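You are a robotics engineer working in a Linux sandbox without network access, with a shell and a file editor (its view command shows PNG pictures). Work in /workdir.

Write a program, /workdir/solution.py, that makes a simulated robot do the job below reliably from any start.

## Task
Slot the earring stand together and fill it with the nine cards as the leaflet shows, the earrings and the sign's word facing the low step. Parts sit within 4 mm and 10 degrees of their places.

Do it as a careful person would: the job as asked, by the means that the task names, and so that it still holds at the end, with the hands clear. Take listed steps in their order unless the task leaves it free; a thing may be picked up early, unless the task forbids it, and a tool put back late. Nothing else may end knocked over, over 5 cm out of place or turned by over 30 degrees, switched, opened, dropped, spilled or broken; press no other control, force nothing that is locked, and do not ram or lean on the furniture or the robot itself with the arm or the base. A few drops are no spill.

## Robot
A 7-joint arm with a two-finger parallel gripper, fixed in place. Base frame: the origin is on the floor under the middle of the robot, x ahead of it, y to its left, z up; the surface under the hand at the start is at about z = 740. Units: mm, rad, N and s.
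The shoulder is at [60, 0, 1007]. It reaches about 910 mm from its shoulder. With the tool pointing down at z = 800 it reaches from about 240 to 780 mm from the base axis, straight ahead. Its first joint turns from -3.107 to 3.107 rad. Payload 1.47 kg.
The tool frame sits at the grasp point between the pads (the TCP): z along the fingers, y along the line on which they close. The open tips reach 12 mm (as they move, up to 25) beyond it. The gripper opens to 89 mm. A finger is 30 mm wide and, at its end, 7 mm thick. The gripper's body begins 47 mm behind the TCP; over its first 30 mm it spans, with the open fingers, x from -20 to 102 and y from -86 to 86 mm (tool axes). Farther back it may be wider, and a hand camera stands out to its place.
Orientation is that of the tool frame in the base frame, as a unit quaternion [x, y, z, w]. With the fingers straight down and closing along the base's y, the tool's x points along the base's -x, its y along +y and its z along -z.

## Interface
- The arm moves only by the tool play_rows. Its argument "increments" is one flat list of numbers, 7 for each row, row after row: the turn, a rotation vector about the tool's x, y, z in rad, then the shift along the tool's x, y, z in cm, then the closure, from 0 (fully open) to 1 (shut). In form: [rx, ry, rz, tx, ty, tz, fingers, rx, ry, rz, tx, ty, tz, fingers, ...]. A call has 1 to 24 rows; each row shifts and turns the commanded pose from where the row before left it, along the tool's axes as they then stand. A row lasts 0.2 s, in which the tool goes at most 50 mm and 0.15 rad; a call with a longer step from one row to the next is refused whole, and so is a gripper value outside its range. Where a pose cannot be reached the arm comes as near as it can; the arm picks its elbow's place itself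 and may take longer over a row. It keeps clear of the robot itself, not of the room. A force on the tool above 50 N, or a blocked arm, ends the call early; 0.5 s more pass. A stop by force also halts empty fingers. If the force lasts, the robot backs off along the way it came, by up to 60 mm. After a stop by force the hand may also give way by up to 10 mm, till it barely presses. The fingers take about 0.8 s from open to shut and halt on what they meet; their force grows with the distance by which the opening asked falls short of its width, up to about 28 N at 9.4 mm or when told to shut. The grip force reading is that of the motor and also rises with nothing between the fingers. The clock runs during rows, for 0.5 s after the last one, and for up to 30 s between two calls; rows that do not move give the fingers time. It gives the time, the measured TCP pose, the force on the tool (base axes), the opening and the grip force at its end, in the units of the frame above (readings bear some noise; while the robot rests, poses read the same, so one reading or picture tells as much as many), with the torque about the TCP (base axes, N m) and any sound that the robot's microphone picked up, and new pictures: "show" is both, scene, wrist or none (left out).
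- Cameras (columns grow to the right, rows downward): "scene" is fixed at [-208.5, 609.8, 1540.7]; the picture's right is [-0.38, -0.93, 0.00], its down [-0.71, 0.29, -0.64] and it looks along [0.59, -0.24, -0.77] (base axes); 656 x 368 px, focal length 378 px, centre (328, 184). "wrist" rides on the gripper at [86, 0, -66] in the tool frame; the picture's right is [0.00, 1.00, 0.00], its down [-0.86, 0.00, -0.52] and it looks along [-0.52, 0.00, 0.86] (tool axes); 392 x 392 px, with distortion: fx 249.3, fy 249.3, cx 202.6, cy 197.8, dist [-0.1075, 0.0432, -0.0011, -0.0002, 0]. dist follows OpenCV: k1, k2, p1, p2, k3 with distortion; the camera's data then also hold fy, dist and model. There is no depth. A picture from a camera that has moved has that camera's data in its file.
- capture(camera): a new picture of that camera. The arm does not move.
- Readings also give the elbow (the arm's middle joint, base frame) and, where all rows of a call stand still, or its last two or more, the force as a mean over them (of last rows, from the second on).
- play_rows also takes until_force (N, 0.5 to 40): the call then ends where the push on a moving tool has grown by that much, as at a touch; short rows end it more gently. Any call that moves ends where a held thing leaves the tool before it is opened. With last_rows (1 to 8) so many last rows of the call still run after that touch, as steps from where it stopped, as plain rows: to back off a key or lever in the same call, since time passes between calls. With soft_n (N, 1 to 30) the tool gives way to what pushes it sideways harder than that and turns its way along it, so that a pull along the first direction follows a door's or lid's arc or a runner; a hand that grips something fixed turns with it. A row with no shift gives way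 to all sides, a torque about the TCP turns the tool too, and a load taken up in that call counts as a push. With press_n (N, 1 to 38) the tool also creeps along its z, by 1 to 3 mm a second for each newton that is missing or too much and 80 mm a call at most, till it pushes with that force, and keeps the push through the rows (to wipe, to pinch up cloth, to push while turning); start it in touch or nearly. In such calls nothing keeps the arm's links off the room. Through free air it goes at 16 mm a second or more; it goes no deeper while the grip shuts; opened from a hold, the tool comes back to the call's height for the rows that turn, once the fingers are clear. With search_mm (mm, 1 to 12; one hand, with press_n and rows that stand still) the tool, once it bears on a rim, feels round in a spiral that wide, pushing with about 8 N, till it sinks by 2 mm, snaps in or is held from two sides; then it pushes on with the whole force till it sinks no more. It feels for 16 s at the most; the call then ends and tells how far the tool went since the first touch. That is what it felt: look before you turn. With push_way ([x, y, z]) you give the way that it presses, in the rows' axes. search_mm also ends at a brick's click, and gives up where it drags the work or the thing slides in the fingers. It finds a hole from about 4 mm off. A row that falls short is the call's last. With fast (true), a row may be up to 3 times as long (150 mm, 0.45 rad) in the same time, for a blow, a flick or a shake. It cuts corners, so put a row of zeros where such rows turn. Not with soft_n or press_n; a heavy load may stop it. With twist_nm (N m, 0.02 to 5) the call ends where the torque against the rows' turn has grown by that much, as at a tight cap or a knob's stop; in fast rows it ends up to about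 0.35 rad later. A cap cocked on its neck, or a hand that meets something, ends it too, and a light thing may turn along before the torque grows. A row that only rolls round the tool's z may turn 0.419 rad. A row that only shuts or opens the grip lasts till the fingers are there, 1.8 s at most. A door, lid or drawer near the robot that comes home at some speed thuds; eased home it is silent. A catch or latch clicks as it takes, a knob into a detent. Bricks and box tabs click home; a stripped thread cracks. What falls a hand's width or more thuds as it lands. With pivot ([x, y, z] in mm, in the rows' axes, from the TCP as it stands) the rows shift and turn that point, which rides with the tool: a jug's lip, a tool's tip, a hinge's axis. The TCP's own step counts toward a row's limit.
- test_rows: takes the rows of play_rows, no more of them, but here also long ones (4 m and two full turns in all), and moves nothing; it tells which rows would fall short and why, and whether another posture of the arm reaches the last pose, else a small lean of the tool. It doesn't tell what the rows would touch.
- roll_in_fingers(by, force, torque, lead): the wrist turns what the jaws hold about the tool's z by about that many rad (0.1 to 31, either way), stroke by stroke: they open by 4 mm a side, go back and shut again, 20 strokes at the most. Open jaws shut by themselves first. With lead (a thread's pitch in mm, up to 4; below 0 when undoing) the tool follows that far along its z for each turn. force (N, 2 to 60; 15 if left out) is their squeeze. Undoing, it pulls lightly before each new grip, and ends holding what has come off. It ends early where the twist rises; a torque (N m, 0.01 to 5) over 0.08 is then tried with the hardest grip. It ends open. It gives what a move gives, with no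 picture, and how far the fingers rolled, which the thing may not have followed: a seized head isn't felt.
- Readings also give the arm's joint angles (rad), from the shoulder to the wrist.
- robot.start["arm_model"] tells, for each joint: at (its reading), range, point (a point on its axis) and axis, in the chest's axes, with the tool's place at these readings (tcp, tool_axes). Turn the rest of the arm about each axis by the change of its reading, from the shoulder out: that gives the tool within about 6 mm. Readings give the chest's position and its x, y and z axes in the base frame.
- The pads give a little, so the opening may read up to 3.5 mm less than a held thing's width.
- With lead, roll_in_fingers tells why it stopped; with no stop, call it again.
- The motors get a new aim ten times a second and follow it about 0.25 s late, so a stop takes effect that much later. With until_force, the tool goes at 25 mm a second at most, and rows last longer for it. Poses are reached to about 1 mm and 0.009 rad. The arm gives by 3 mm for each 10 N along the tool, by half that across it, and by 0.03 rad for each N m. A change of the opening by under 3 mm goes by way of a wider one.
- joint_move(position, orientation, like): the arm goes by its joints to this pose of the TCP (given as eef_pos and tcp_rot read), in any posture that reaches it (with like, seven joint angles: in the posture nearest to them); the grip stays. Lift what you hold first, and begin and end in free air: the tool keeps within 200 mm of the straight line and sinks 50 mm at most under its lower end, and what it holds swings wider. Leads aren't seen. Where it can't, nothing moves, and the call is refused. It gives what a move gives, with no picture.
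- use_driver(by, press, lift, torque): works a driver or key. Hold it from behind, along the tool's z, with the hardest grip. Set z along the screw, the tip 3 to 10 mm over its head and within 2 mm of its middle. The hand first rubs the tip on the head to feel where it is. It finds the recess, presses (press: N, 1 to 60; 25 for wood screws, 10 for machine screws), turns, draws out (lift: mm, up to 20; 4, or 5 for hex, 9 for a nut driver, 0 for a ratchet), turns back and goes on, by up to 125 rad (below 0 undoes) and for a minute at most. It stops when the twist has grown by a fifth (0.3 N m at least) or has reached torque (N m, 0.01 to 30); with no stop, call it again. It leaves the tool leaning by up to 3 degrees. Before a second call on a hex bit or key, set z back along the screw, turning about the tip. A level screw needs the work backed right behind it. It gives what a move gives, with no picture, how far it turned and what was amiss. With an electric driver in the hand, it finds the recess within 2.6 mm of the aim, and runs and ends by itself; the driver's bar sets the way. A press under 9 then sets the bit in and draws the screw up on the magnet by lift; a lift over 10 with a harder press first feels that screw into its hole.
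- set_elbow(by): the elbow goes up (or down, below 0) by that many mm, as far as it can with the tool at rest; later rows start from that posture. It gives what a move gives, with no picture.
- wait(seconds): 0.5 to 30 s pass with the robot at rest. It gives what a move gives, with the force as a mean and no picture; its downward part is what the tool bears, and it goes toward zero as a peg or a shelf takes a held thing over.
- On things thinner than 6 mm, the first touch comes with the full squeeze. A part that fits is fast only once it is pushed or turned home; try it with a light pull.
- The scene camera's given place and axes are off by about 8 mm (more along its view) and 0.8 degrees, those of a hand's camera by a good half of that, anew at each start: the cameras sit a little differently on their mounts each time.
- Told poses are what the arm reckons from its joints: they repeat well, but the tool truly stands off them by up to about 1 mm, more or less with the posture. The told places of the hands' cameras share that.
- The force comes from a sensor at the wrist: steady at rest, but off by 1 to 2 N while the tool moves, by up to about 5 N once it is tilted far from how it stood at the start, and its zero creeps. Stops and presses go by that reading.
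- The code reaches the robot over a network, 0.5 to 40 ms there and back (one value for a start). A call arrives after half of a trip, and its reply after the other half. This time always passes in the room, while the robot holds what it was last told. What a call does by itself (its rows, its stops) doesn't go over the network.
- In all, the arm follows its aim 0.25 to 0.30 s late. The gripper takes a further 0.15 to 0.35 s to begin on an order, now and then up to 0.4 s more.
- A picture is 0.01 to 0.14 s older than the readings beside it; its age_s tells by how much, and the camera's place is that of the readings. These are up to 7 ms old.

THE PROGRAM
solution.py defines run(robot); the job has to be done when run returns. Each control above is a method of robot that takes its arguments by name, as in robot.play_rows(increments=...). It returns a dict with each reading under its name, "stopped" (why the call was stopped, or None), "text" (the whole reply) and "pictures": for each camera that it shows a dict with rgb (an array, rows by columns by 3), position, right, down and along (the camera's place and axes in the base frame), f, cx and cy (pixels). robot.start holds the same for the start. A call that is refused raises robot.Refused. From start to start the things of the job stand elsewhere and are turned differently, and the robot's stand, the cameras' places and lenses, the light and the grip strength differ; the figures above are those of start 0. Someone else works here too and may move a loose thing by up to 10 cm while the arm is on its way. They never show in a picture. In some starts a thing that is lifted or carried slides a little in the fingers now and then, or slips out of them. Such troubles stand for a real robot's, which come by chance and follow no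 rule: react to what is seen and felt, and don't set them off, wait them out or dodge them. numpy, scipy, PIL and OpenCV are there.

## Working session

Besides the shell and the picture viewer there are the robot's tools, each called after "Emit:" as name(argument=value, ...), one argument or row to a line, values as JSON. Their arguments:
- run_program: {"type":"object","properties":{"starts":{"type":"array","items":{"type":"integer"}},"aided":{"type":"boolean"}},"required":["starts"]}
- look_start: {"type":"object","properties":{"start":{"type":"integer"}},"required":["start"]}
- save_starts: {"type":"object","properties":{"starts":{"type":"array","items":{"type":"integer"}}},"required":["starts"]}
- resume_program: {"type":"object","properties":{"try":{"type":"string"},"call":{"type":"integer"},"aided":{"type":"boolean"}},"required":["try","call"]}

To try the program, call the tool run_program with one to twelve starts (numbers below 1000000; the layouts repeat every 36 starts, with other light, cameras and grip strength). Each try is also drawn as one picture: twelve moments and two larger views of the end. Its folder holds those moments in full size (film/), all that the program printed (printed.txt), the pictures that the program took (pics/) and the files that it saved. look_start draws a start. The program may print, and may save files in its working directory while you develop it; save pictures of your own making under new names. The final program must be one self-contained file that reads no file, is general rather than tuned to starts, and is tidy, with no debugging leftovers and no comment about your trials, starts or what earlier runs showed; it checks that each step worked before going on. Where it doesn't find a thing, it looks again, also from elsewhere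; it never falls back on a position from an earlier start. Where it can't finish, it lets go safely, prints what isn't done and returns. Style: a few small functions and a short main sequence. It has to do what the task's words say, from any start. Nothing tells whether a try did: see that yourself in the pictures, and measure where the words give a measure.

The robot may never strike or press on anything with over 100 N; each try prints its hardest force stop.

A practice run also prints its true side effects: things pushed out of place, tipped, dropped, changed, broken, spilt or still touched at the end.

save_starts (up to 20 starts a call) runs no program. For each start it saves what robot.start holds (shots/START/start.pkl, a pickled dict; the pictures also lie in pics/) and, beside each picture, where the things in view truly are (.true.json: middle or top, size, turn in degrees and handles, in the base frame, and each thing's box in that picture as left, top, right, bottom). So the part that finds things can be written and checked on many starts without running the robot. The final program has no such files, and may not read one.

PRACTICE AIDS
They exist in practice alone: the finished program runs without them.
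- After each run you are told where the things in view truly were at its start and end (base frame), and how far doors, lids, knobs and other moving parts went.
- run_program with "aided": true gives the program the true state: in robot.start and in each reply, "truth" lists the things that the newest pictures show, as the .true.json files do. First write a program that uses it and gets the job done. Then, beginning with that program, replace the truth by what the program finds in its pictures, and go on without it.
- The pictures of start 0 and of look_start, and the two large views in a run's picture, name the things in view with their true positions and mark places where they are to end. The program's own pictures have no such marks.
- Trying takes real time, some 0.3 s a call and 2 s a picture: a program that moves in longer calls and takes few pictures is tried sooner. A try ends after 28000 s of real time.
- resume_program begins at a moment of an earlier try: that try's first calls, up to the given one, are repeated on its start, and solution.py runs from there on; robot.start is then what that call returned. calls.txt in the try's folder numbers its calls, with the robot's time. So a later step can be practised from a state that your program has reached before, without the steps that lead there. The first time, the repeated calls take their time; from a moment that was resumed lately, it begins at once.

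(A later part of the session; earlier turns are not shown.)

Emit:
run_program(
  starts=[186,187,188,189,190,191,192,193,194,195,208,209],
)

```text
start 186: the program ran to its end; ended at 668 s after 281 calls; force stops 0; side effects: none; picture: runs/049_start186/film.png
truly, at the start (base frame, mm): stepped side middle [575.0, 370.0, 847.0], turned -45.0 degrees; stepped side middle [639.0, 306.0, 847.0], turned -45.0 degrees; slotted rail middle [434.0, 154.0, 749.0], turned 134.0 degrees; red disc earring card middle [148.0, 579.0, 786.0], turned -45.0 degrees; teal disc earring card middle [231.0, 574.0, 786.0], turned -45.0 degrees; yellow disc earring card middle [65.0, 584.0, 786.0], turned -45.0 degrees; slotted rail middle [519.0, 189.0, 761.0], turned 138.0 degrees; teal drop earring card middle [143.0, 662.0, 786.0], turned -45.0 degrees; yellow drop earring card middle [153.0, 496.0, 786.0], turned -45.0 degrees; red drop earring card middle [192.0, 535.0, 786.0], turned -45.0 degrees; slotted rail middle [596.0, 334.0, 761.0], turned 40.0 degrees; yellow bar earring card middle [109.0, 540.0, 786.0], turned -45.0 degrees; red bar earring card middle [104.0, 623.0, 786.0], turned -45.0 degrees; teal bar earring card middle [187.0, 618.0, 786.0], turned -45.0 degrees; earrings sign middle [272.0, 689.0, 773.0], turned -45.0 degrees; earring stand base middle [396.0, 474.0, 761.0], turned -45.0 degrees
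truly, at the end (base frame, mm): stepped side middle [335.0, 534.0, 851.0], turned -45.0 degrees; stepped side middle [456.0, 413.0, 851.0], turned -45.0 degrees; slotted rail middle [420.0, 498.0, 863.0], turned 135.0 degrees; red disc earring card middle [316.0, 469.0, 823.0], turned -45.0 degrees; teal disc earring card middle [354.0, 431.0, 823.0], turned -45.0 degrees; yellow disc earring card middle [392.0, 393.0, 823.0], turned -45.0 degrees; slotted rail middle [358.0, 435.0, 795.0], turned 135.0 degrees; teal drop earring card middle [346.0, 501.0, 857.0], turned -45.0 degrees; yellow drop earring card middle [384.0, 462.0, 857.0], turned -45.0 degrees; red drop earring card middle [422.0, 424.0, 857.0], turned -45.0 degrees; slotted rail middle [389.0, 467.0, 829.0], turned 135.0 degrees; yellow bar earring card middle [378.0, 532.0, 891.0], turned -45.0 degrees; red bar earring card middle [416.0, 493.0, 891.0], turned -45.0 degrees; teal bar earring card middle [454.0, 455.0, 891.0], turned -45.0 degrees; earrings sign middle [441.0, 518.0, 941.0], turned -45.0 degrees; earring stand base middle [396.0, 474.0, 761.0], turned -45.0 degrees
The stand is complete.

start 187: the program ran to its end; ended at 700 s after 296 calls; force stops 0; side effects: none; picture: runs/049_start187/film.png
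truly, at the start (base frame, mm): stepped side middle [540.0, 334.0, 847.0], turned -45.0 degrees; stepped side middle [603.0, 271.0, 847.0], turned -45.0 degrees; slotted rail middle [421.0, 152.0, 761.0], turned -45.0 degrees; red disc earring card middle [113.0, 544.0, 786.0], turned -45.0 degrees; teal disc earring card middle [195.0, 539.0, 786.0], turned -45.0 degrees; yellow disc earring card middle [30.0, 549.0, 786.0], turned -45.0 degrees; slotted rail middle [467.0, 171.0, 761.0], turned 135.0 degrees; teal drop earring card middle [107.0, 626.0, 786.0], turned -45.0 degrees; yellow drop earring card middle [117.0, 461.0, 786.0], turned -45.0 degrees; red drop earring card middle [156.0, 500.0, 786.0], turned -45.0 degrees; slotted rail middle [638.0, 186.0, 757.0], turned -124.0 degrees; yellow bar earring card middle [74.0, 505.0, 786.0], turned -45.0 degrees; red bar earring card middle [69.0, 588.0, 786.0], turned -45.0 degrees; teal bar earring card middle [151.0, 583.0, 786.0], turned -45.0 degrees; earrings sign middle [237.0, 654.0, 773.0], turned -45.0 degrees; earring stand board middle [343.0, 421.0, 753.0], turned -45.0 degrees
truly, at the end (base frame, mm): stepped side middle [301.0, 499.0, 851.0], turned -45.0 degrees; stepped side middle [421.0, 379.0, 851.0], turned -45.0 degrees; slotted rail middle [386.0, 464.0, 863.0], turned -45.0 degrees; red disc earring card middle [281.0, 435.0, 823.0], turned -45.0 degrees; teal disc earring card middle [319.0, 397.0, 823.0], turned -45.0 degrees; yellow disc earring card middle [357.0, 359.0, 823.0], turned -45.0 degrees; slotted rail middle [355.0, 432.0, 829.0], turned 135.0 degrees; teal drop earring card middle [312.0, 466.0, 857.0], turned -45.0 degrees; yellow drop earring card middle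 [350.0, 428.0, 857.0], turned -45.0 degrees; red drop earring card middle [388.0, 389.0, 857.0], turned -45.0 degrees; slotted rail middle [323.0, 402.0, 795.0], turned -45.0 degrees; yellow bar earring card middle [343.0, 498.0, 891.0], turned -45.0 degrees; red bar earring card middle [382.0, 459.0, 891.0], turned -45.0 degrees; teal bar earring card middle [419.0, 421.0, 891.0], turned -45.0 degrees; earrings sign middle [406.0, 484.0, 941.0], turned -45.0 degrees; earring stand base middle [361.0, 439.0, 761.0], turned -45.0 degrees
low rail: it has been moved
The stand is complete.

start 188: the program ran to its end; ended at 1815 s after 686 calls; force stops 0; side effects: none; picture: runs/049_start188/film.png
truly, at the start (base frame, mm): stepped side middle [504.0, 370.0, 847.0], turned -45.0 degrees; stepped side middle [568.0, 306.0, 847.0], turned -45.0 degrees; slotted rail middle [385.0, 187.0, 761.0], turned -45.0 degrees; red disc earring card middle [77.0, 579.0, 786.0], turned -45.0 degrees; teal disc earring card middle [160.0, 574.0, 786.0], turned -45.0 degrees; yellow disc earring card middle [-5.0, 584.0, 786.0], turned -45.0 degrees; slotted rail middle [424.0, 226.0, 761.0], turned -45.0 degrees; teal drop earring card middle [72.0, 662.0, 786.0], turned -45.0 degrees; yellow drop earring card middle [82.0, 496.0, 786.0], turned -45.0 degrees; red drop earring card middle [121.0, 535.0, 786.0], turned -45.0 degrees; slotted rail middle [462.0, 264.0, 761.0], turned -45.0 degrees; yellow bar earring card middle [38.0, 540.0, 786.0], turned -45.0 degrees; red bar earring card middle [33.0, 623.0, 786.0], turned -45.0 degrees; teal bar earring card middle [116.0, 618.0, 786.0], turned -45.0 degrees; earrings sign middle [202.0, 689.0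, 773.0], turned -45.0 degrees; earring stand base middle [325.0, 474.0, 761.0], turned -45.0 degrees
truly, at the end (base frame, mm): stepped side middle [266.0, 535.0, 851.0], turned -45.0 degrees; stepped side middle [386.0, 415.0, 851.0], turned -45.0 degrees; slotted rail middle [351.0, 500.0, 863.0], turned -45.0 degrees; red disc earring card middle [245.0, 471.0, 823.0], turned -45.0 degrees; teal disc earring card middle [468.0, 332.0, 769.0], turned 135.0 degrees; yellow disc earring card middle [322.0, 395.0, 823.0], turned -45.0 degrees; slotted rail middle [319.0, 469.0, 829.0], turned -45.0 degrees; teal drop earring card middle [276.0, 502.0, 857.0], turned -45.0 degrees; yellow drop earring card middle [314.0, 464.0, 857.0], turned -45.0 degrees; red drop earring card middle [352.0, 426.0, 857.0], turned -45.0 degrees; slotted rail middle [288.0, 437.0, 795.0], turned -45.0 degrees; yellow bar earring card middle [307.0, 534.0, 891.0], turned -45.0 degrees; red bar earring card middle [346.0, 496.0, 891.0], turned -45.0 degrees; teal bar earring card middle [384.0, 458.0, 891.0], turned -45.0 degrees; earrings sign middle [202.0, 690.0, 773.0], turned -45.0 degrees; earring stand base middle [326.0, 475.0, 761.0], turned -45.0 degrees
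teal disc: it slipped out
teal disc: the fingers missed it
teal disc: the fingers missed it
teal disc: the fingers missed it
teal disc: the fingers missed it
teal disc: the arm fell short
teal disc: the fingers missed it
teal disc: the arm fell short
teal disc: the fingers missed it
teal disc: the arm fell short
teal disc: it slipped out
teal disc: it slipped out
The work can't go on.
Not done: teal disc, sign

start 189: the program ran to its end; ended at 1256 s after 478 calls; force stops 0; side effects: none; picture: runs/049_start189/film.png
truly, at the start (base frame, mm): stepped side middle [610.0, 405.0, 847.0], turned -45.0 degrees; stepped side middle [674.0, 342.0, 847.0], turned -45.0 degrees; slotted rail middle [491.0, 223.0, 761.0], turned -45.0 degrees; red disc earring card middle [183.0, 615.0, 786.0], turned -45.0 degrees; teal disc earring card middle [266.0, 610.0, 786.0], turned -45.0 degrees; yellow disc earring card middle [101.0, 620.0, 786.0], turned -45.0 degrees; slotted rail middle [595.0, 205.0, 761.0], turned 131.0 degrees; teal drop earring card middle [178.0, 697.0, 786.0], turned -45.0 degrees; yellow drop earring card middle [188.0, 532.0, 786.0], turned -45.0 degrees; red drop earring card middle [227.0, 571.0, 786.0], turned -45.0 degrees; slotted rail middle [680.0, 392.0, 761.0], turned 43.0 degrees; yellow bar earring card middle [144.0, 576.0, 786.0], turned -45.0 degrees; red bar earring card middle [139.0, 658.0, 786.0], turned -45.0 degrees; teal bar earring card middle [222.0, 653.0, 786.0], turned -45.0 degrees; earrings sign middle [308.0, 725.0, 773.0], turned -45.0 degrees; earring stand board middle [414.0, 491.0, 753.0], turned -45.0 degrees
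truly, at the end (base frame, mm): stepped side middle [371.0, 569.0, 851.0], turned -45.0 degrees; stepped side middle [491.0, 449.0, 851.0], turned -45.0 degrees; slotted rail middle [394.0, 471.0, 795.0], turned -45.0 degrees; red disc earring card middle [351.0, 505.0, 823.0], turned -45.0 degrees; teal disc earring card middle [390.0, 466.0, 823.0], turned -45.0 degrees; yellow disc earring card middle [428.0, 428.0, 823.0], turned -45.0 degrees; slotted rail middle [425.0, 503.0, 829.0], turned 135.0 degrees; teal drop earring card middle [382.0, 536.0, 857.0], turned -45.0 degrees; yellow drop earring card middle [420.0, 498.0, 857.0], turned -45.0 degrees; red drop earring card middle [459.0, 460.0, 857.0], turned -45.0 degrees; slotted rail middle [455.0, 534.0, 863.0], turned 135.0 degrees; yellow bar earring card middle [412.0, 568.0, 891.0], turned -45.0 degrees; red bar earring card middle [451.0, 529.0, 891.0], turned -45.0 degrees; teal bar earring card middle [490.0, 493.0, 892.0], turned -45.0 degrees; earrings sign middle [476.0, 554.0, 941.0], turned -45.0 degrees; earring stand base middle [431.0, 509.0, 761.0], turned -45.0 degrees
low rail: it has been moved
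teal bar: it slipped out
teal bar: the fingers missed it
teal bar: there is no room to grip it
teal bar: the fingers missed it
teal bar: the fingers missed it
teal bar: it slipped out
The stand is complete.

start 190: the program ran to its end; ended at 737 s after 330 calls; force stops 0; side effects: none; picture: runs/049_start190/film.png
truly, at the start (base frame, mm): stepped side middle [504.0, 441.0, 847.0], turned -45.0 degrees; stepped side middle [568.0, 377.0, 847.0], turned -45.0 degrees; slotted rail middle [385.0, 258.0, 761.0], turned -45.0 degrees; red disc earring card middle [77.0, 650.0, 786.0], turned -45.0 degrees; teal disc earring card middle [160.0, 645.0, 786.0], turned -45.0 degrees; yellow disc earring card middle [-5.0, 655.0, 786.0], turned -45.0 degrees; slotted rail middle [424.0, 296.0, 761.0], turned -45.0 degrees; teal drop earring card middle [72.0, 733.0, 786.0], turned -45.0 degrees; yellow drop earring card middle [82.0, 567.0, 786.0], turned -45.0 degrees; red drop earring card middle [121.0, 606.0, 786.0], turned -45.0 degrees; slotted rail middle [462.0, 334.0, 761.0], turned -45.0 degrees; yellow bar earring card middle [38.0, 611.0, 786.0], turned -45.0 degrees; red bar earring card middle [33.0, 694.0, 786.0], turned -45.0 degrees; teal bar earring card middle [116.0, 689.0, 786.0], turned -45.0 degrees; earrings sign middle [202.0, 760.0, 773.0], turned -45.0 degrees; earring stand base middle [325.0, 544.0, 761.0], turned -45.0 degrees
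truly, at the end (base frame, mm): stepped side middle [265.0, 604.0, 851.0], turned -45.0 degrees; stepped side middle [385.0, 484.0, 851.0], turned -45.0 degrees; slotted rail middle [349.0, 569.0, 863.0], turned -45.0 degrees; red disc earring card middle [244.0, 541.0, 823.0], turned -45.0 degrees; teal disc earring card middle [283.0, 502.0, 823.0], turned -45.0 degrees; yellow disc earring card middle [321.0, 464.0, 823.0], turned -45.0 degrees; slotted rail middle [318.0, 538.0, 829.0], turned -45.0 degrees; teal drop earring card middle [277.0, 573.0, 858.0], turned -45.0 degrees; yellow drop earring card middle [313.0, 533.0, 857.0], turned -45.0 degrees; red drop earring card middle [352.0, 495.0, 857.0], turned -45.0 degrees; slotted rail middle [287.0, 507.0, 795.0], turned -45.0 degrees; yellow bar earring card middle [308.0, 605.0, 892.0], turned -45.0 degrees; red bar earring card middle [347.0, 566.0, 892.0], turned -45.0 degrees; teal bar earring card middle [383.0, 527.0, 891.0], turned -45.0 degrees; earrings sign middle [370.0, 590.0, 941.0], turned -45.0 degrees; earring stand base middle [325.0, 544.0, 761.0], turned -45.0 degrees
teal disc: it did not come free
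The stand is complete.

start 191: the program ran to its end; ended at 587 s after 257 calls; force stops 0; side effects: none; picture: runs/049_start191/film.png
truly, at the start (base frame, mm): stepped side middle [610.0, 334.0, 847.0], turned -45.0 degrees; stepped side middle [674.0, 271.0, 847.0], turned -45.0 degrees; slotted rail middle [537.0, 114.0, 761.0], turned 141.0 degrees; red disc earring card middle [183.0, 544.0, 786.0], turned -45.0 degrees; teal disc earring card middle [266.0, 539.0, 786.0], turned -45.0 degrees; yellow disc earring card middle [101.0, 549.0, 786.0], turned -45.0 degrees; slotted rail middle [530.0, 190.0, 761.0], turned -45.0 degrees; teal drop earring card middle [178.0, 626.0, 786.0], turned -45.0 degrees; yellow drop earring card middle [188.0, 461.0, 786.0], turned -45.0 degrees; red drop earring card middle [227.0, 500.0, 786.0], turned -45.0 degrees; slotted rail middle [568.0, 228.0, 761.0], turned -45.0 degrees; yellow bar earring card middle [144.0, 505.0, 786.0], turned -45.0 degrees; red bar earring card middle [139.0, 588.0, 786.0], turned -45.0 degrees; teal bar earring card middle [222.0, 583.0, 786.0], turned -45.0 degrees; earrings sign middle [308.0, 654.0, 773.0], turned -45.0 degrees; earring stand base middle [431.0, 438.0, 761.0], turned -45.0 degrees
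truly, at the end (base frame, mm): stepped side middle [371.0, 498.0, 851.0], turned -45.0 degrees; stepped side middle [491.0, 378.0, 851.0], turned -45.0 degrees; slotted rail middle [393.0, 400.0, 795.0], turned 135.0 degrees; red disc earring card middle [351.0, 434.0, 823.0], turned -45.0 degrees; teal disc earring card middle [389.0, 395.0, 823.0], turned -45.0 degrees; yellow disc earring card middle [427.0, 357.0, 823.0], turned -45.0 degrees; slotted rail middle [424.0, 431.0, 829.0], turned -45.0 degrees; teal drop earring card middle [381.0, 465.0, 857.0], turned -45.0 degrees; yellow drop earring card middle [419.0, 427.0, 857.0], turned -45.0 degrees; red drop earring card middle [458.0, 388.0, 857.0], turned -45.0 degrees; slotted rail middle [456.0, 462.0, 863.0], turned -45.0 degrees; yellow bar earring card middle [413.0, 495.0, 891.0], turned -45.0 degrees; red bar earring card middle [451.0, 457.0, 891.0], turned -45.0 degrees; teal bar earring card middle [489.0, 419.0, 891.0], turned -45.0 degrees; earrings sign middle [476.0, 483.0, 941.0], turned -45.0 degrees; earring stand base middle [431.0, 438.0, 761.0], turned -45.0 degrees
The stand is complete.

start 192: the program ran to its end; ended at 573 s after 252 calls; force stops 0; side effects: none; picture: runs/049_start192/film.png
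truly, at the start (base frame, mm): stepped side middle [575.0, 299.0, 847.0], turned -45.0 degrees; stepped side middle [639.0, 235.0, 847.0], turned -45.0 degrees; slotted rail middle [456.0, 117.0, 761.0], turned -45.0 degrees; red disc earring card middle [148.0, 509.0, 786.0], turned -45.0 degrees; teal disc earring card middle [231.0, 504.0, 786.0], turned -45.0 degrees; yellow disc earring card middle [65.0, 514.0, 786.0], turned -45.0 degrees; slotted rail middle [494.0, 155.0, 761.0], turned -45.0 degrees; teal drop earring card middle [143.0, 591.0, 786.0], turned -45.0 degrees; yellow drop earring card middle [153.0, 426.0, 786.0], turned -45.0 degrees; red drop earring card middle [192.0, 465.0, 786.0], turned -45.0 degrees; slotted rail middle [532.0, 193.0, 761.0], turned -45.0 degrees; yellow bar earring card middle [109.0, 470.0, 786.0], turned -45.0 degrees; red bar earring card middle [104.0, 552.0, 786.0], turned -45.0 degrees; teal bar earring card middle [187.0, 547.0, 786.0], turned -45.0 degrees; earrings sign middle [272.0, 619.0, 773.0], turned -45.0 degrees; earring stand board middle [378.0, 385.0, 753.0], turned -45.0 degrees
truly, at the end (base frame, mm): stepped side middle [336.0, 464.0, 851.0], turned -45.0 degrees; stepped side middle [456.0, 343.0, 851.0], turned -45.0 degrees; slotted rail middle [358.0, 366.0, 795.0], turned -45.0 degrees; red disc earring card middle [316.0, 400.0, 823.0], turned -45.0 degrees; teal disc earring card middle [354.0, 361.0, 823.0], turned -45.0 degrees; yellow disc earring card middle [392.0, 323.0, 823.0], turned -45.0 degrees; slotted rail middle [390.0, 397.0, 829.0], turned -45.0 degrees; teal drop earring card middle [349.0, 432.0, 858.0], turned -45.0 degrees; yellow drop earring card middle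 [385.0, 392.0, 857.0], turned -45.0 degrees; red drop earring card middle [423.0, 355.0, 857.0], turned -45.0 degrees; slotted rail middle [421.0, 428.0, 863.0], turned -45.0 degrees; yellow bar earring card middle [378.0, 462.0, 891.0], turned -45.0 degrees; red bar earring card middle [417.0, 423.0, 891.0], turned -45.0 degrees; teal bar earring card middle [455.0, 385.0, 891.0], turned -45.0 degrees; earrings sign middle [442.0, 449.0, 941.0], turned -45.0 degrees; earring stand base middle [396.0, 403.0, 761.0], turned -45.0 degrees
The stand is complete.

start 193: the program ran to its end; ended at 691 s after 294 calls; force stops 0; side effects: none; picture: runs/049_start193/film.png
truly, at the start (base frame, mm): stepped side middle [504.0, 441.0, 847.0], turned -45.0 degrees; stepped side middle [568.0, 377.0, 847.0], turned -45.0 degrees; slotted rail middle [354.0, 272.0, 761.0], turned 147.0 degrees; red disc earring card middle [77.0, 650.0, 786.0], turned -45.0 degrees; teal disc earring card middle [160.0, 645.0, 786.0], turned -45.0 degrees; yellow disc earring card middle [-5.0, 655.0, 786.0], turned -45.0 degrees; slotted rail middle [424.0, 296.0, 761.0], turned -45.0 degrees; teal drop earring card middle [72.0, 733.0, 786.0], turned -45.0 degrees; yellow drop earring card middle [82.0, 567.0, 786.0], turned -45.0 degrees; red drop earring card middle [121.0, 606.0, 786.0], turned -45.0 degrees; slotted rail middle [682.0, 358.0, 752.0], turned 43.0 degrees; yellow bar earring card middle [38.0, 611.0, 786.0], turned -45.0 degrees; red bar earring card middle [33.0, 694.0, 786.0], turned -45.0 degrees; teal bar earring card middle [116.0, 689.0, 786.0], turned -45.0 degrees; earrings sign middle [202.0, 760.0, 773.0], turned -45.0 degrees
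truly, at the end (base frame, mm): stepped side middle [265.0, 605.0, 851.0], turned -45.0 degrees; stepped side middle [386.0, 485.0, 851.0], turned -45.0 degrees; slotted rail middle [320.0, 538.0, 829.0], turned 135.0 degrees; red disc earring card middle [246.0, 541.0, 823.0], turned -45.0 degrees; teal disc earring card middle [285.0, 503.0, 823.0], turned -45.0 degrees; yellow disc earring card middle [323.0, 465.0, 823.0], turned -45.0 degrees; slotted rail middle [289.0, 507.0, 795.0], turned -45.0 degrees; teal drop earring card middle [277.0, 572.0, 857.0], turned -45.0 degrees; yellow drop earring card middle [315.0, 534.0, 857.0], turned -45.0 degrees; red drop earring card middle [353.0, 496.0, 857.0], turned -45.0 degrees; slotted rail middle [350.0, 570.0, 863.0], turned 135.0 degrees; yellow bar earring card middle [308.0, 604.0, 891.0], turned -45.0 degrees; red bar earring card middle [346.0, 565.0, 891.0], turned -45.0 degrees; teal bar earring card middle [384.0, 528.0, 891.0], turned -45.0 degrees; earrings sign middle [371.0, 590.0, 941.0], turned -45.0 degrees; earring stand base middle [325.0, 545.0, 761.0], turned -45.0 degrees
The stand is complete.

start 194: the program ran to its end; ended at 1280 s after 495 calls; force stops 0; side effects: none; picture: runs/049_start194/film.png
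truly, at the start (base frame, mm): stepped side middle [575.0, 441.0, 847.0], turned -45.0 degrees; stepped side middle [639.0, 377.0, 847.0], turned -45.0 degrees; slotted rail middle [456.0, 258.0, 761.0], turned -45.0 degrees; red disc earring card middle [148.0, 650.0, 786.0], turned -45.0 degrees; teal disc earring card middle [231.0, 645.0, 786.0], turned -45.0 degrees; yellow disc earring card middle [65.0, 655.0, 786.0], turned -45.0 degrees; slotted rail middle [513.0, 284.0, 761.0], turned 138.0 degrees; teal drop earring card middle [143.0, 733.0, 786.0], turned -45.0 degrees; yellow drop earring card middle [153.0, 567.0, 786.0], turned -45.0 degrees; red drop earring card middle [192.0, 606.0, 786.0], turned -45.0 degrees; slotted rail middle [532.0, 334.0, 761.0], turned -45.0 degrees; yellow bar earring card middle [109.0, 611.0, 786.0], turned -45.0 degrees; red bar earring card middle [104.0, 694.0, 786.0], turned -45.0 degrees; teal bar earring card middle [187.0, 689.0, 786.0], turned -45.0 degrees; earrings sign middle [272.0, 760.0, 773.0], turned -45.0 degrees
truly, at the end (base frame, mm): stepped side middle [332.0, 602.0, 851.0], turned -44.0 degrees; stepped side middle [453.0, 483.0, 851.0], turned -44.0 degrees; slotted rail middle [386.0, 535.0, 829.0], turned -44.0 degrees; red disc earring card middle [312.0, 538.0, 823.0], turned -44.0 degrees; teal disc earring card middle [351.0, 500.0, 823.0], turned -44.0 degrees; yellow disc earring card middle [390.0, 462.0, 823.0], turned -44.0 degrees; slotted rail middle [417.0, 567.0, 863.0], turned 136.0 degrees; teal drop earring card middle [344.0, 568.0, 857.0], turned -44.0 degrees; yellow drop earring card middle [382.0, 531.0, 857.0], turned -44.0 degrees; red drop earring card middle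 [420.0, 493.0, 857.0], turned -44.0 degrees; slotted rail middle [355.0, 504.0, 795.0], turned -44.0 degrees; yellow bar earring card middle [374.0, 600.0, 891.0], turned -44.0 degrees; red bar earring card middle [413.0, 562.0, 891.0], turned -44.0 degrees; teal bar earring card middle [451.0, 525.0, 891.0], turned -44.0 degrees; earrings sign middle [437.0, 588.0, 941.0], turned -44.0 degrees; earring stand base middle [393.0, 543.0, 761.0], turned -44.0 degrees
teal drop: it slipped out
teal drop: the fingers missed it
teal drop: the fingers missed it
teal drop: it slipped out
The stand is complete.

start 195: the program ran to its end; ended at 720 s after 314 calls; force stops 0; side effects: none; picture: runs/049_start195/film.png
truly, at the start (base frame, mm): stepped side middle [540.0, 334.0, 847.0], turned -45.0 degrees; stepped side middle [603.0, 271.0, 847.0], turned -45.0 degrees; slotted rail middle [421.0, 152.0, 761.0], turned -45.0 degrees; red disc earring card middle [113.0, 544.0, 786.0], turned -45.0 degrees; teal disc earring card middle [195.0, 539.0, 786.0], turned -45.0 degrees; yellow disc earring card middle [30.0, 549.0, 786.0], turned -45.0 degrees; slotted rail middle [459.0, 190.0, 761.0], turned -45.0 degrees; teal drop earring card middle [107.0, 626.0, 786.0], turned -45.0 degrees; yellow drop earring card middle [117.0, 461.0, 786.0], turned -45.0 degrees; red drop earring card middle [156.0, 500.0, 786.0], turned -45.0 degrees; slotted rail middle [497.0, 228.0, 761.0], turned -45.0 degrees; yellow bar earring card middle [74.0, 505.0, 786.0], turned -45.0 degrees; red bar earring card middle [69.0, 588.0, 786.0], turned -45.0 degrees; teal bar earring card middle [151.0, 583.0, 786.0], turned -45.0 degrees; earrings sign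 middle [237.0, 654.0, 773.0], turned -45.0 degrees
truly, at the end (base frame, mm): stepped side middle [300.0, 498.0, 851.0], turned -45.0 degrees; stepped side middle [420.0, 378.0, 851.0], turned -45.0 degrees; slotted rail middle [322.0, 400.0, 795.0], turned -45.0 degrees; red disc earring card middle [280.0, 434.0, 823.0], turned -45.0 degrees; teal disc earring card middle [318.0, 396.0, 823.0], turned -45.0 degrees; yellow disc earring card middle [356.0, 358.0, 823.0], turned -45.0 degrees; slotted rail middle [384.0, 463.0, 863.0], turned -45.0 degrees; teal drop earring card middle [311.0, 465.0, 857.0], turned -45.0 degrees; yellow drop earring card middle [349.0, 427.0, 857.0], turned -45.0 degrees; red drop earring card middle [387.0, 389.0, 857.0], turned -45.0 degrees; slotted rail middle [353.0, 432.0, 829.0], turned -45.0 degrees; yellow bar earring card middle [342.0, 496.0, 891.0], turned -45.0 degrees; red bar earring card middle [380.0, 458.0, 891.0], turned -45.0 degrees; teal bar earring card middle [418.0, 420.0, 891.0], turned -45.0 degrees; earrings sign middle [405.0, 483.0, 941.0], turned -45.0 degrees; earring stand base middle [360.0, 438.0, 761.0], turned -45.0 degrees
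middle rail: it slipped out
The stand is complete.

start 208: the program ran to its end; ended at 622 s after 276 calls; force stops 0; side effects: none; picture: runs/049_start208/film.png
truly, at the start (base frame, mm): stepped side middle [610.0, 334.0, 847.0], turned -45.0 degrees; stepped side middle [674.0, 271.0, 847.0], turned -45.0 degrees; slotted rail middle [340.0, 243.0, 749.0], turned 136.0 degrees; red disc earring card middle [183.0, 544.0, 786.0], turned -45.0 degrees; teal disc earring card middle [266.0, 539.0, 786.0], turned -45.0 degrees; yellow disc earring card middle [101.0, 549.0, 786.0], turned -45.0 degrees; slotted rail middle [567.0, 85.0, 761.0], turned -12.0 degrees; teal drop earring card middle [178.0, 626.0, 786.0], turned -45.0 degrees; yellow drop earring card middle [188.0, 461.0, 786.0], turned -45.0 degrees; red drop earring card middle [227.0, 500.0, 786.0], turned -45.0 degrees; slotted rail middle [568.0, 228.0, 761.0], turned -45.0 degrees; yellow bar earring card middle [144.0, 505.0, 786.0], turned -45.0 degrees; red bar earring card middle [139.0, 588.0, 786.0], turned -45.0 degrees; teal bar earring card middle [222.0, 583.0, 786.0], turned -45.0 degrees; earrings sign middle [308.0, 654.0, 773.0], turned -45.0 degrees
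truly, at the end (base frame, mm): stepped side middle [371.0, 499.0, 851.0], turned -45.0 degrees; stepped side middle [492.0, 379.0, 851.0], turned -45.0 degrees; slotted rail middle [456.0, 464.0, 863.0], turned 135.0 degrees; red disc earring card middle [351.0, 435.0, 823.0], turned -45.0 degrees; teal disc earring card middle [390.0, 397.0, 823.0], turned -45.0 degrees; yellow disc earring card middle [428.0, 359.0, 823.0], turned -45.0 degrees; slotted rail middle [394.0, 401.0, 795.0], turned -45.0 degrees; teal drop earring card middle [383.0, 466.0, 857.0], turned -45.0 degrees; yellow drop earring card middle [421.0, 428.0, 857.0], turned -45.0 degrees; red drop earring card middle [459.0, 389.0, 857.0], turned -45.0 degrees; slotted rail middle [425.0, 433.0, 829.0], turned -45.0 degrees; yellow bar earring card middle [414.0, 498.0, 891.0], turned -45.0 degrees; red bar earring card middle [452.0, 460.0, 891.0], turned -45.0 degrees; teal bar earring card middle [490.0, 421.0, 891.0], turned -45.0 degrees; earrings sign middle [477.0, 484.0, 941.0], turned -45.0 degrees; earring stand base middle [431.0, 439.0, 761.0], turned -45.0 degrees
The stand is complete.

start 209: the program ran to its end; ended at 651 s after 286 calls; force stops 0; side effects: none; picture: runs/049_start209/film.png
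truly, at the start (base frame, mm): stepped side middle [540.0, 405.0, 847.0], turned -45.0 degrees; stepped side middle [603.0, 342.0, 847.0], turned -45.0 degrees; slotted rail middle [421.0, 223.0, 761.0], turned -45.0 degrees; red disc earring card middle [113.0, 615.0, 786.0], turned -45.0 degrees; teal disc earring card middle [195.0, 610.0, 786.0], turned -45.0 degrees; yellow disc earring card middle [30.0, 620.0, 786.0], turned -45.0 degrees; slotted rail middle [459.0, 261.0, 761.0], turned -45.0 degrees; teal drop earring card middle [107.0, 697.0, 786.0], turned -45.0 degrees; yellow drop earring card middle [117.0, 532.0, 786.0], turned -45.0 degrees; red drop earring card middle [156.0, 571.0, 786.0], turned -45.0 degrees; slotted rail middle [684.0, 293.0, 752.0], turned -136.0 degrees; yellow bar earring card middle [74.0, 576.0, 786.0], turned -45.0 degrees; red bar earring card middle [69.0, 658.0, 786.0], turned -45.0 degrees; teal bar earring card middle [151.0, 653.0, 786.0], turned -45.0 degrees; earrings sign middle [237.0, 725.0, 773.0], turned -45.0 degrees; earring stand base middle [361.0, 509.0, 761.0], turned -45.0 degrees
truly, at the end (base frame, mm): stepped side middle [300.0, 569.0, 851.0], turned -45.0 degrees; stepped side middle [421.0, 449.0, 851.0], turned -45.0 degrees; slotted rail middle [354.0, 502.0, 829.0], turned -45.0 degrees; red disc earring card middle [280.0, 505.0, 823.0], turned -45.0 degrees; teal disc earring card middle [319.0, 466.0, 823.0], turned -45.0 degrees; yellow disc earring card middle [356.0, 429.0, 823.0], turned -45.0 degrees; slotted rail middle [323.0, 471.0, 795.0], turned -45.0 degrees; teal drop earring card middle [311.0, 535.0, 857.0], turned -45.0 degrees; yellow drop earring card middle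 [349.0, 497.0, 857.0], turned -45.0 degrees; red drop earring card middle [387.0, 460.0, 857.0], turned -45.0 degrees; slotted rail middle [385.0, 533.0, 863.0], turned -45.0 degrees; yellow bar earring card middle [342.0, 567.0, 891.0], turned -45.0 degrees; red bar earring card middle [380.0, 529.0, 891.0], turned -45.0 degrees; teal bar earring card middle [418.0, 491.0, 891.0], turned -45.0 degrees; earrings sign middle [406.0, 553.0, 941.0], turned -45.0 degrees; earring stand base middle [361.0, 509.0, 761.0], turned -45.0 degrees
The stand is complete.
```

```bash
cd /workdir && cp solution.py tmp/final_v32.py && ls runs/049_start188 && cat > tmp/meas.py <<'EOF'
import numpy as np,sys
D={
186:([396,474],-45,[[316,469,823],[354,431,823],[392,393,823],[346,501,857],[384,462,857],[422,424,857],[378,532,891],[416,493,891],[454,455,891],[441,518,941]]),
187:([361,439],-45,[[281,435,823],[319,397,823],[357,359,823],[312,466,857],[350,428,857],[388,389,857],[343,498,891],[382,459,891],[419,421,891],[406,484,941]]),
189:([431,509],-45,[[351,505,823],[390,466,823],[428,428,823],[382,536,857],[420,498,857],[459,460,857],[412,568,891],[451,529,891],[490,493,892],[476,554,941]]),
190:([325,544],-45,[[244,541,823],[283,502,823],[321,464,823],[277,573,858],[313,533,857],[352,495,857],[308,605,892],[347,566,892],[383,527,891],[370,590,941]]),
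191:([431,438],-45,[[351,434,823],[389,395,823],[427,357,823],[381,465,857],[419,427,857],[458,388,857],[413,495,891],[451,457,891],[489,419,891],[476,483,941]]),
192:([396,403],-45,[[316,400,823],[354,361,823],[392,323,823],[349,432,858],[385,392,857],[423,355,857],[378,462,891],[417,423,891],[455,385,891],[442,449,941]]),
193:([325,545],-45,[[246,541,823],[285,503,823],[323,465,823],[277,572,857],[315,534,857],[353,496,857],[308,604,891],[346,565,891],[384,528,891],[371,590,941]]),
194:([393,543],-44,[[312,538,823],[351,500,823],[390,462,823],[344,568,857],[382,531,857],[420,493,857],[374,600,891],[413,562,891],[451,525,891],[437,588,941]]),
195:([360,438],-45,[[280,434,823],[318,396,823],[356,358,823],[311,465,857],[349,427,857],[387,389,857],[342,496,891],[380,458,891],[418,420,891],[405,483,941]]),
208:([431,439],-45,[[351,435,823],[390,397,823],[428,359,823],[383,466,857],[421,428,857],[459,389,857],[414,498,891],[452,460,891],[490,421,891],[477,484,941]]),
209:([361,509],-45,[[280,505,823],[319,466,823],[356,429,823],[311,535,857],[349,497,857],[387,460,857],[342,567,891],[380,529,891],[418,491,891],[406,553,941]]),
}
np.set_printoptions(precision=1,suppress=True,linewidth=200)
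A={}
for s,(b,t,P) in D.items():
    t=np.radians(t);P=np.array(P,float);d=P[:,:2]-b
    A[s]=np.c_[d@[np.cos(t),np.sin(t)],d@[-np.sin(t),np.cos(t)],P[:,2]]
m=np.median(np.array(list(A.values())),0);print(m.T)
for s in A: print(s,np.linalg.norm(A[s]-m,axis=1))
EOF
python tmp/meas.py; grep -n "def seat\|SEAT\|LEAN" src/a_geom.py src/e_bench.py | head -20
```

```text
calls.txt
film
film.png
pics
printed.txt
solution.py
[[-53.7   0.7  54.1 -53.7  -0.   54.2 -53.7   0.7  53.7   0. ]
 [-59.4 -59.4 -59.4 -15.6 -15.6 -15.6  28.3  28.3  28.3  63.6]
 [823.  823.  823.  857.  857.  857.  891.  891.  891.  941. ]]
186 [1.  0.7 0.8 1.  1.4 1.5 0.  0.7 1.  1. ]
187 [0.  0.7 0.4 0.  0.  0.8 1.  0.7 0.  0. ]
189 [0.  0.7 1.  0.  0.  0.8 1.4 0.7 2.4 0. ]
190 [1.4 0.7 0.4 2.4 1.  0.4 3.3 3.1 1.  1. ]
191 [0.  0.7 0.8 1.  1.  0.8 1.  0.7 1.  0. ]
192 [1.  0.7 0.4 3.  0.  1.3 1.  0.7 1.  1.4]
193 [1.  1.6 1.8 1.  1.  0.8 1.4 0.7 1.4 1. ]
194 [1.2 1.3 1.  1.2 0.8 1.7 0.7 0.9 1.1 0.8]
195 [0.  0.7 0.4 0.  0.  0.4 0.  0.7 0.  0. ]
208 [0.  0.7 0.8 1.  1.  1.  1.4 1.6 1.  1. ]
209 [1.  0.7 1.3 1.4 1.4 1.3 1.  1.6 1.  1. ]
src/a_geom.py:19:SEATS = [(-52.0, 22.0), (-8.0, 56.0), (36.0, 90.0)]
src/e_bench.py:19:                      for name, (y, z) in zip(("low", "middle", "top"), SEATS)]
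```

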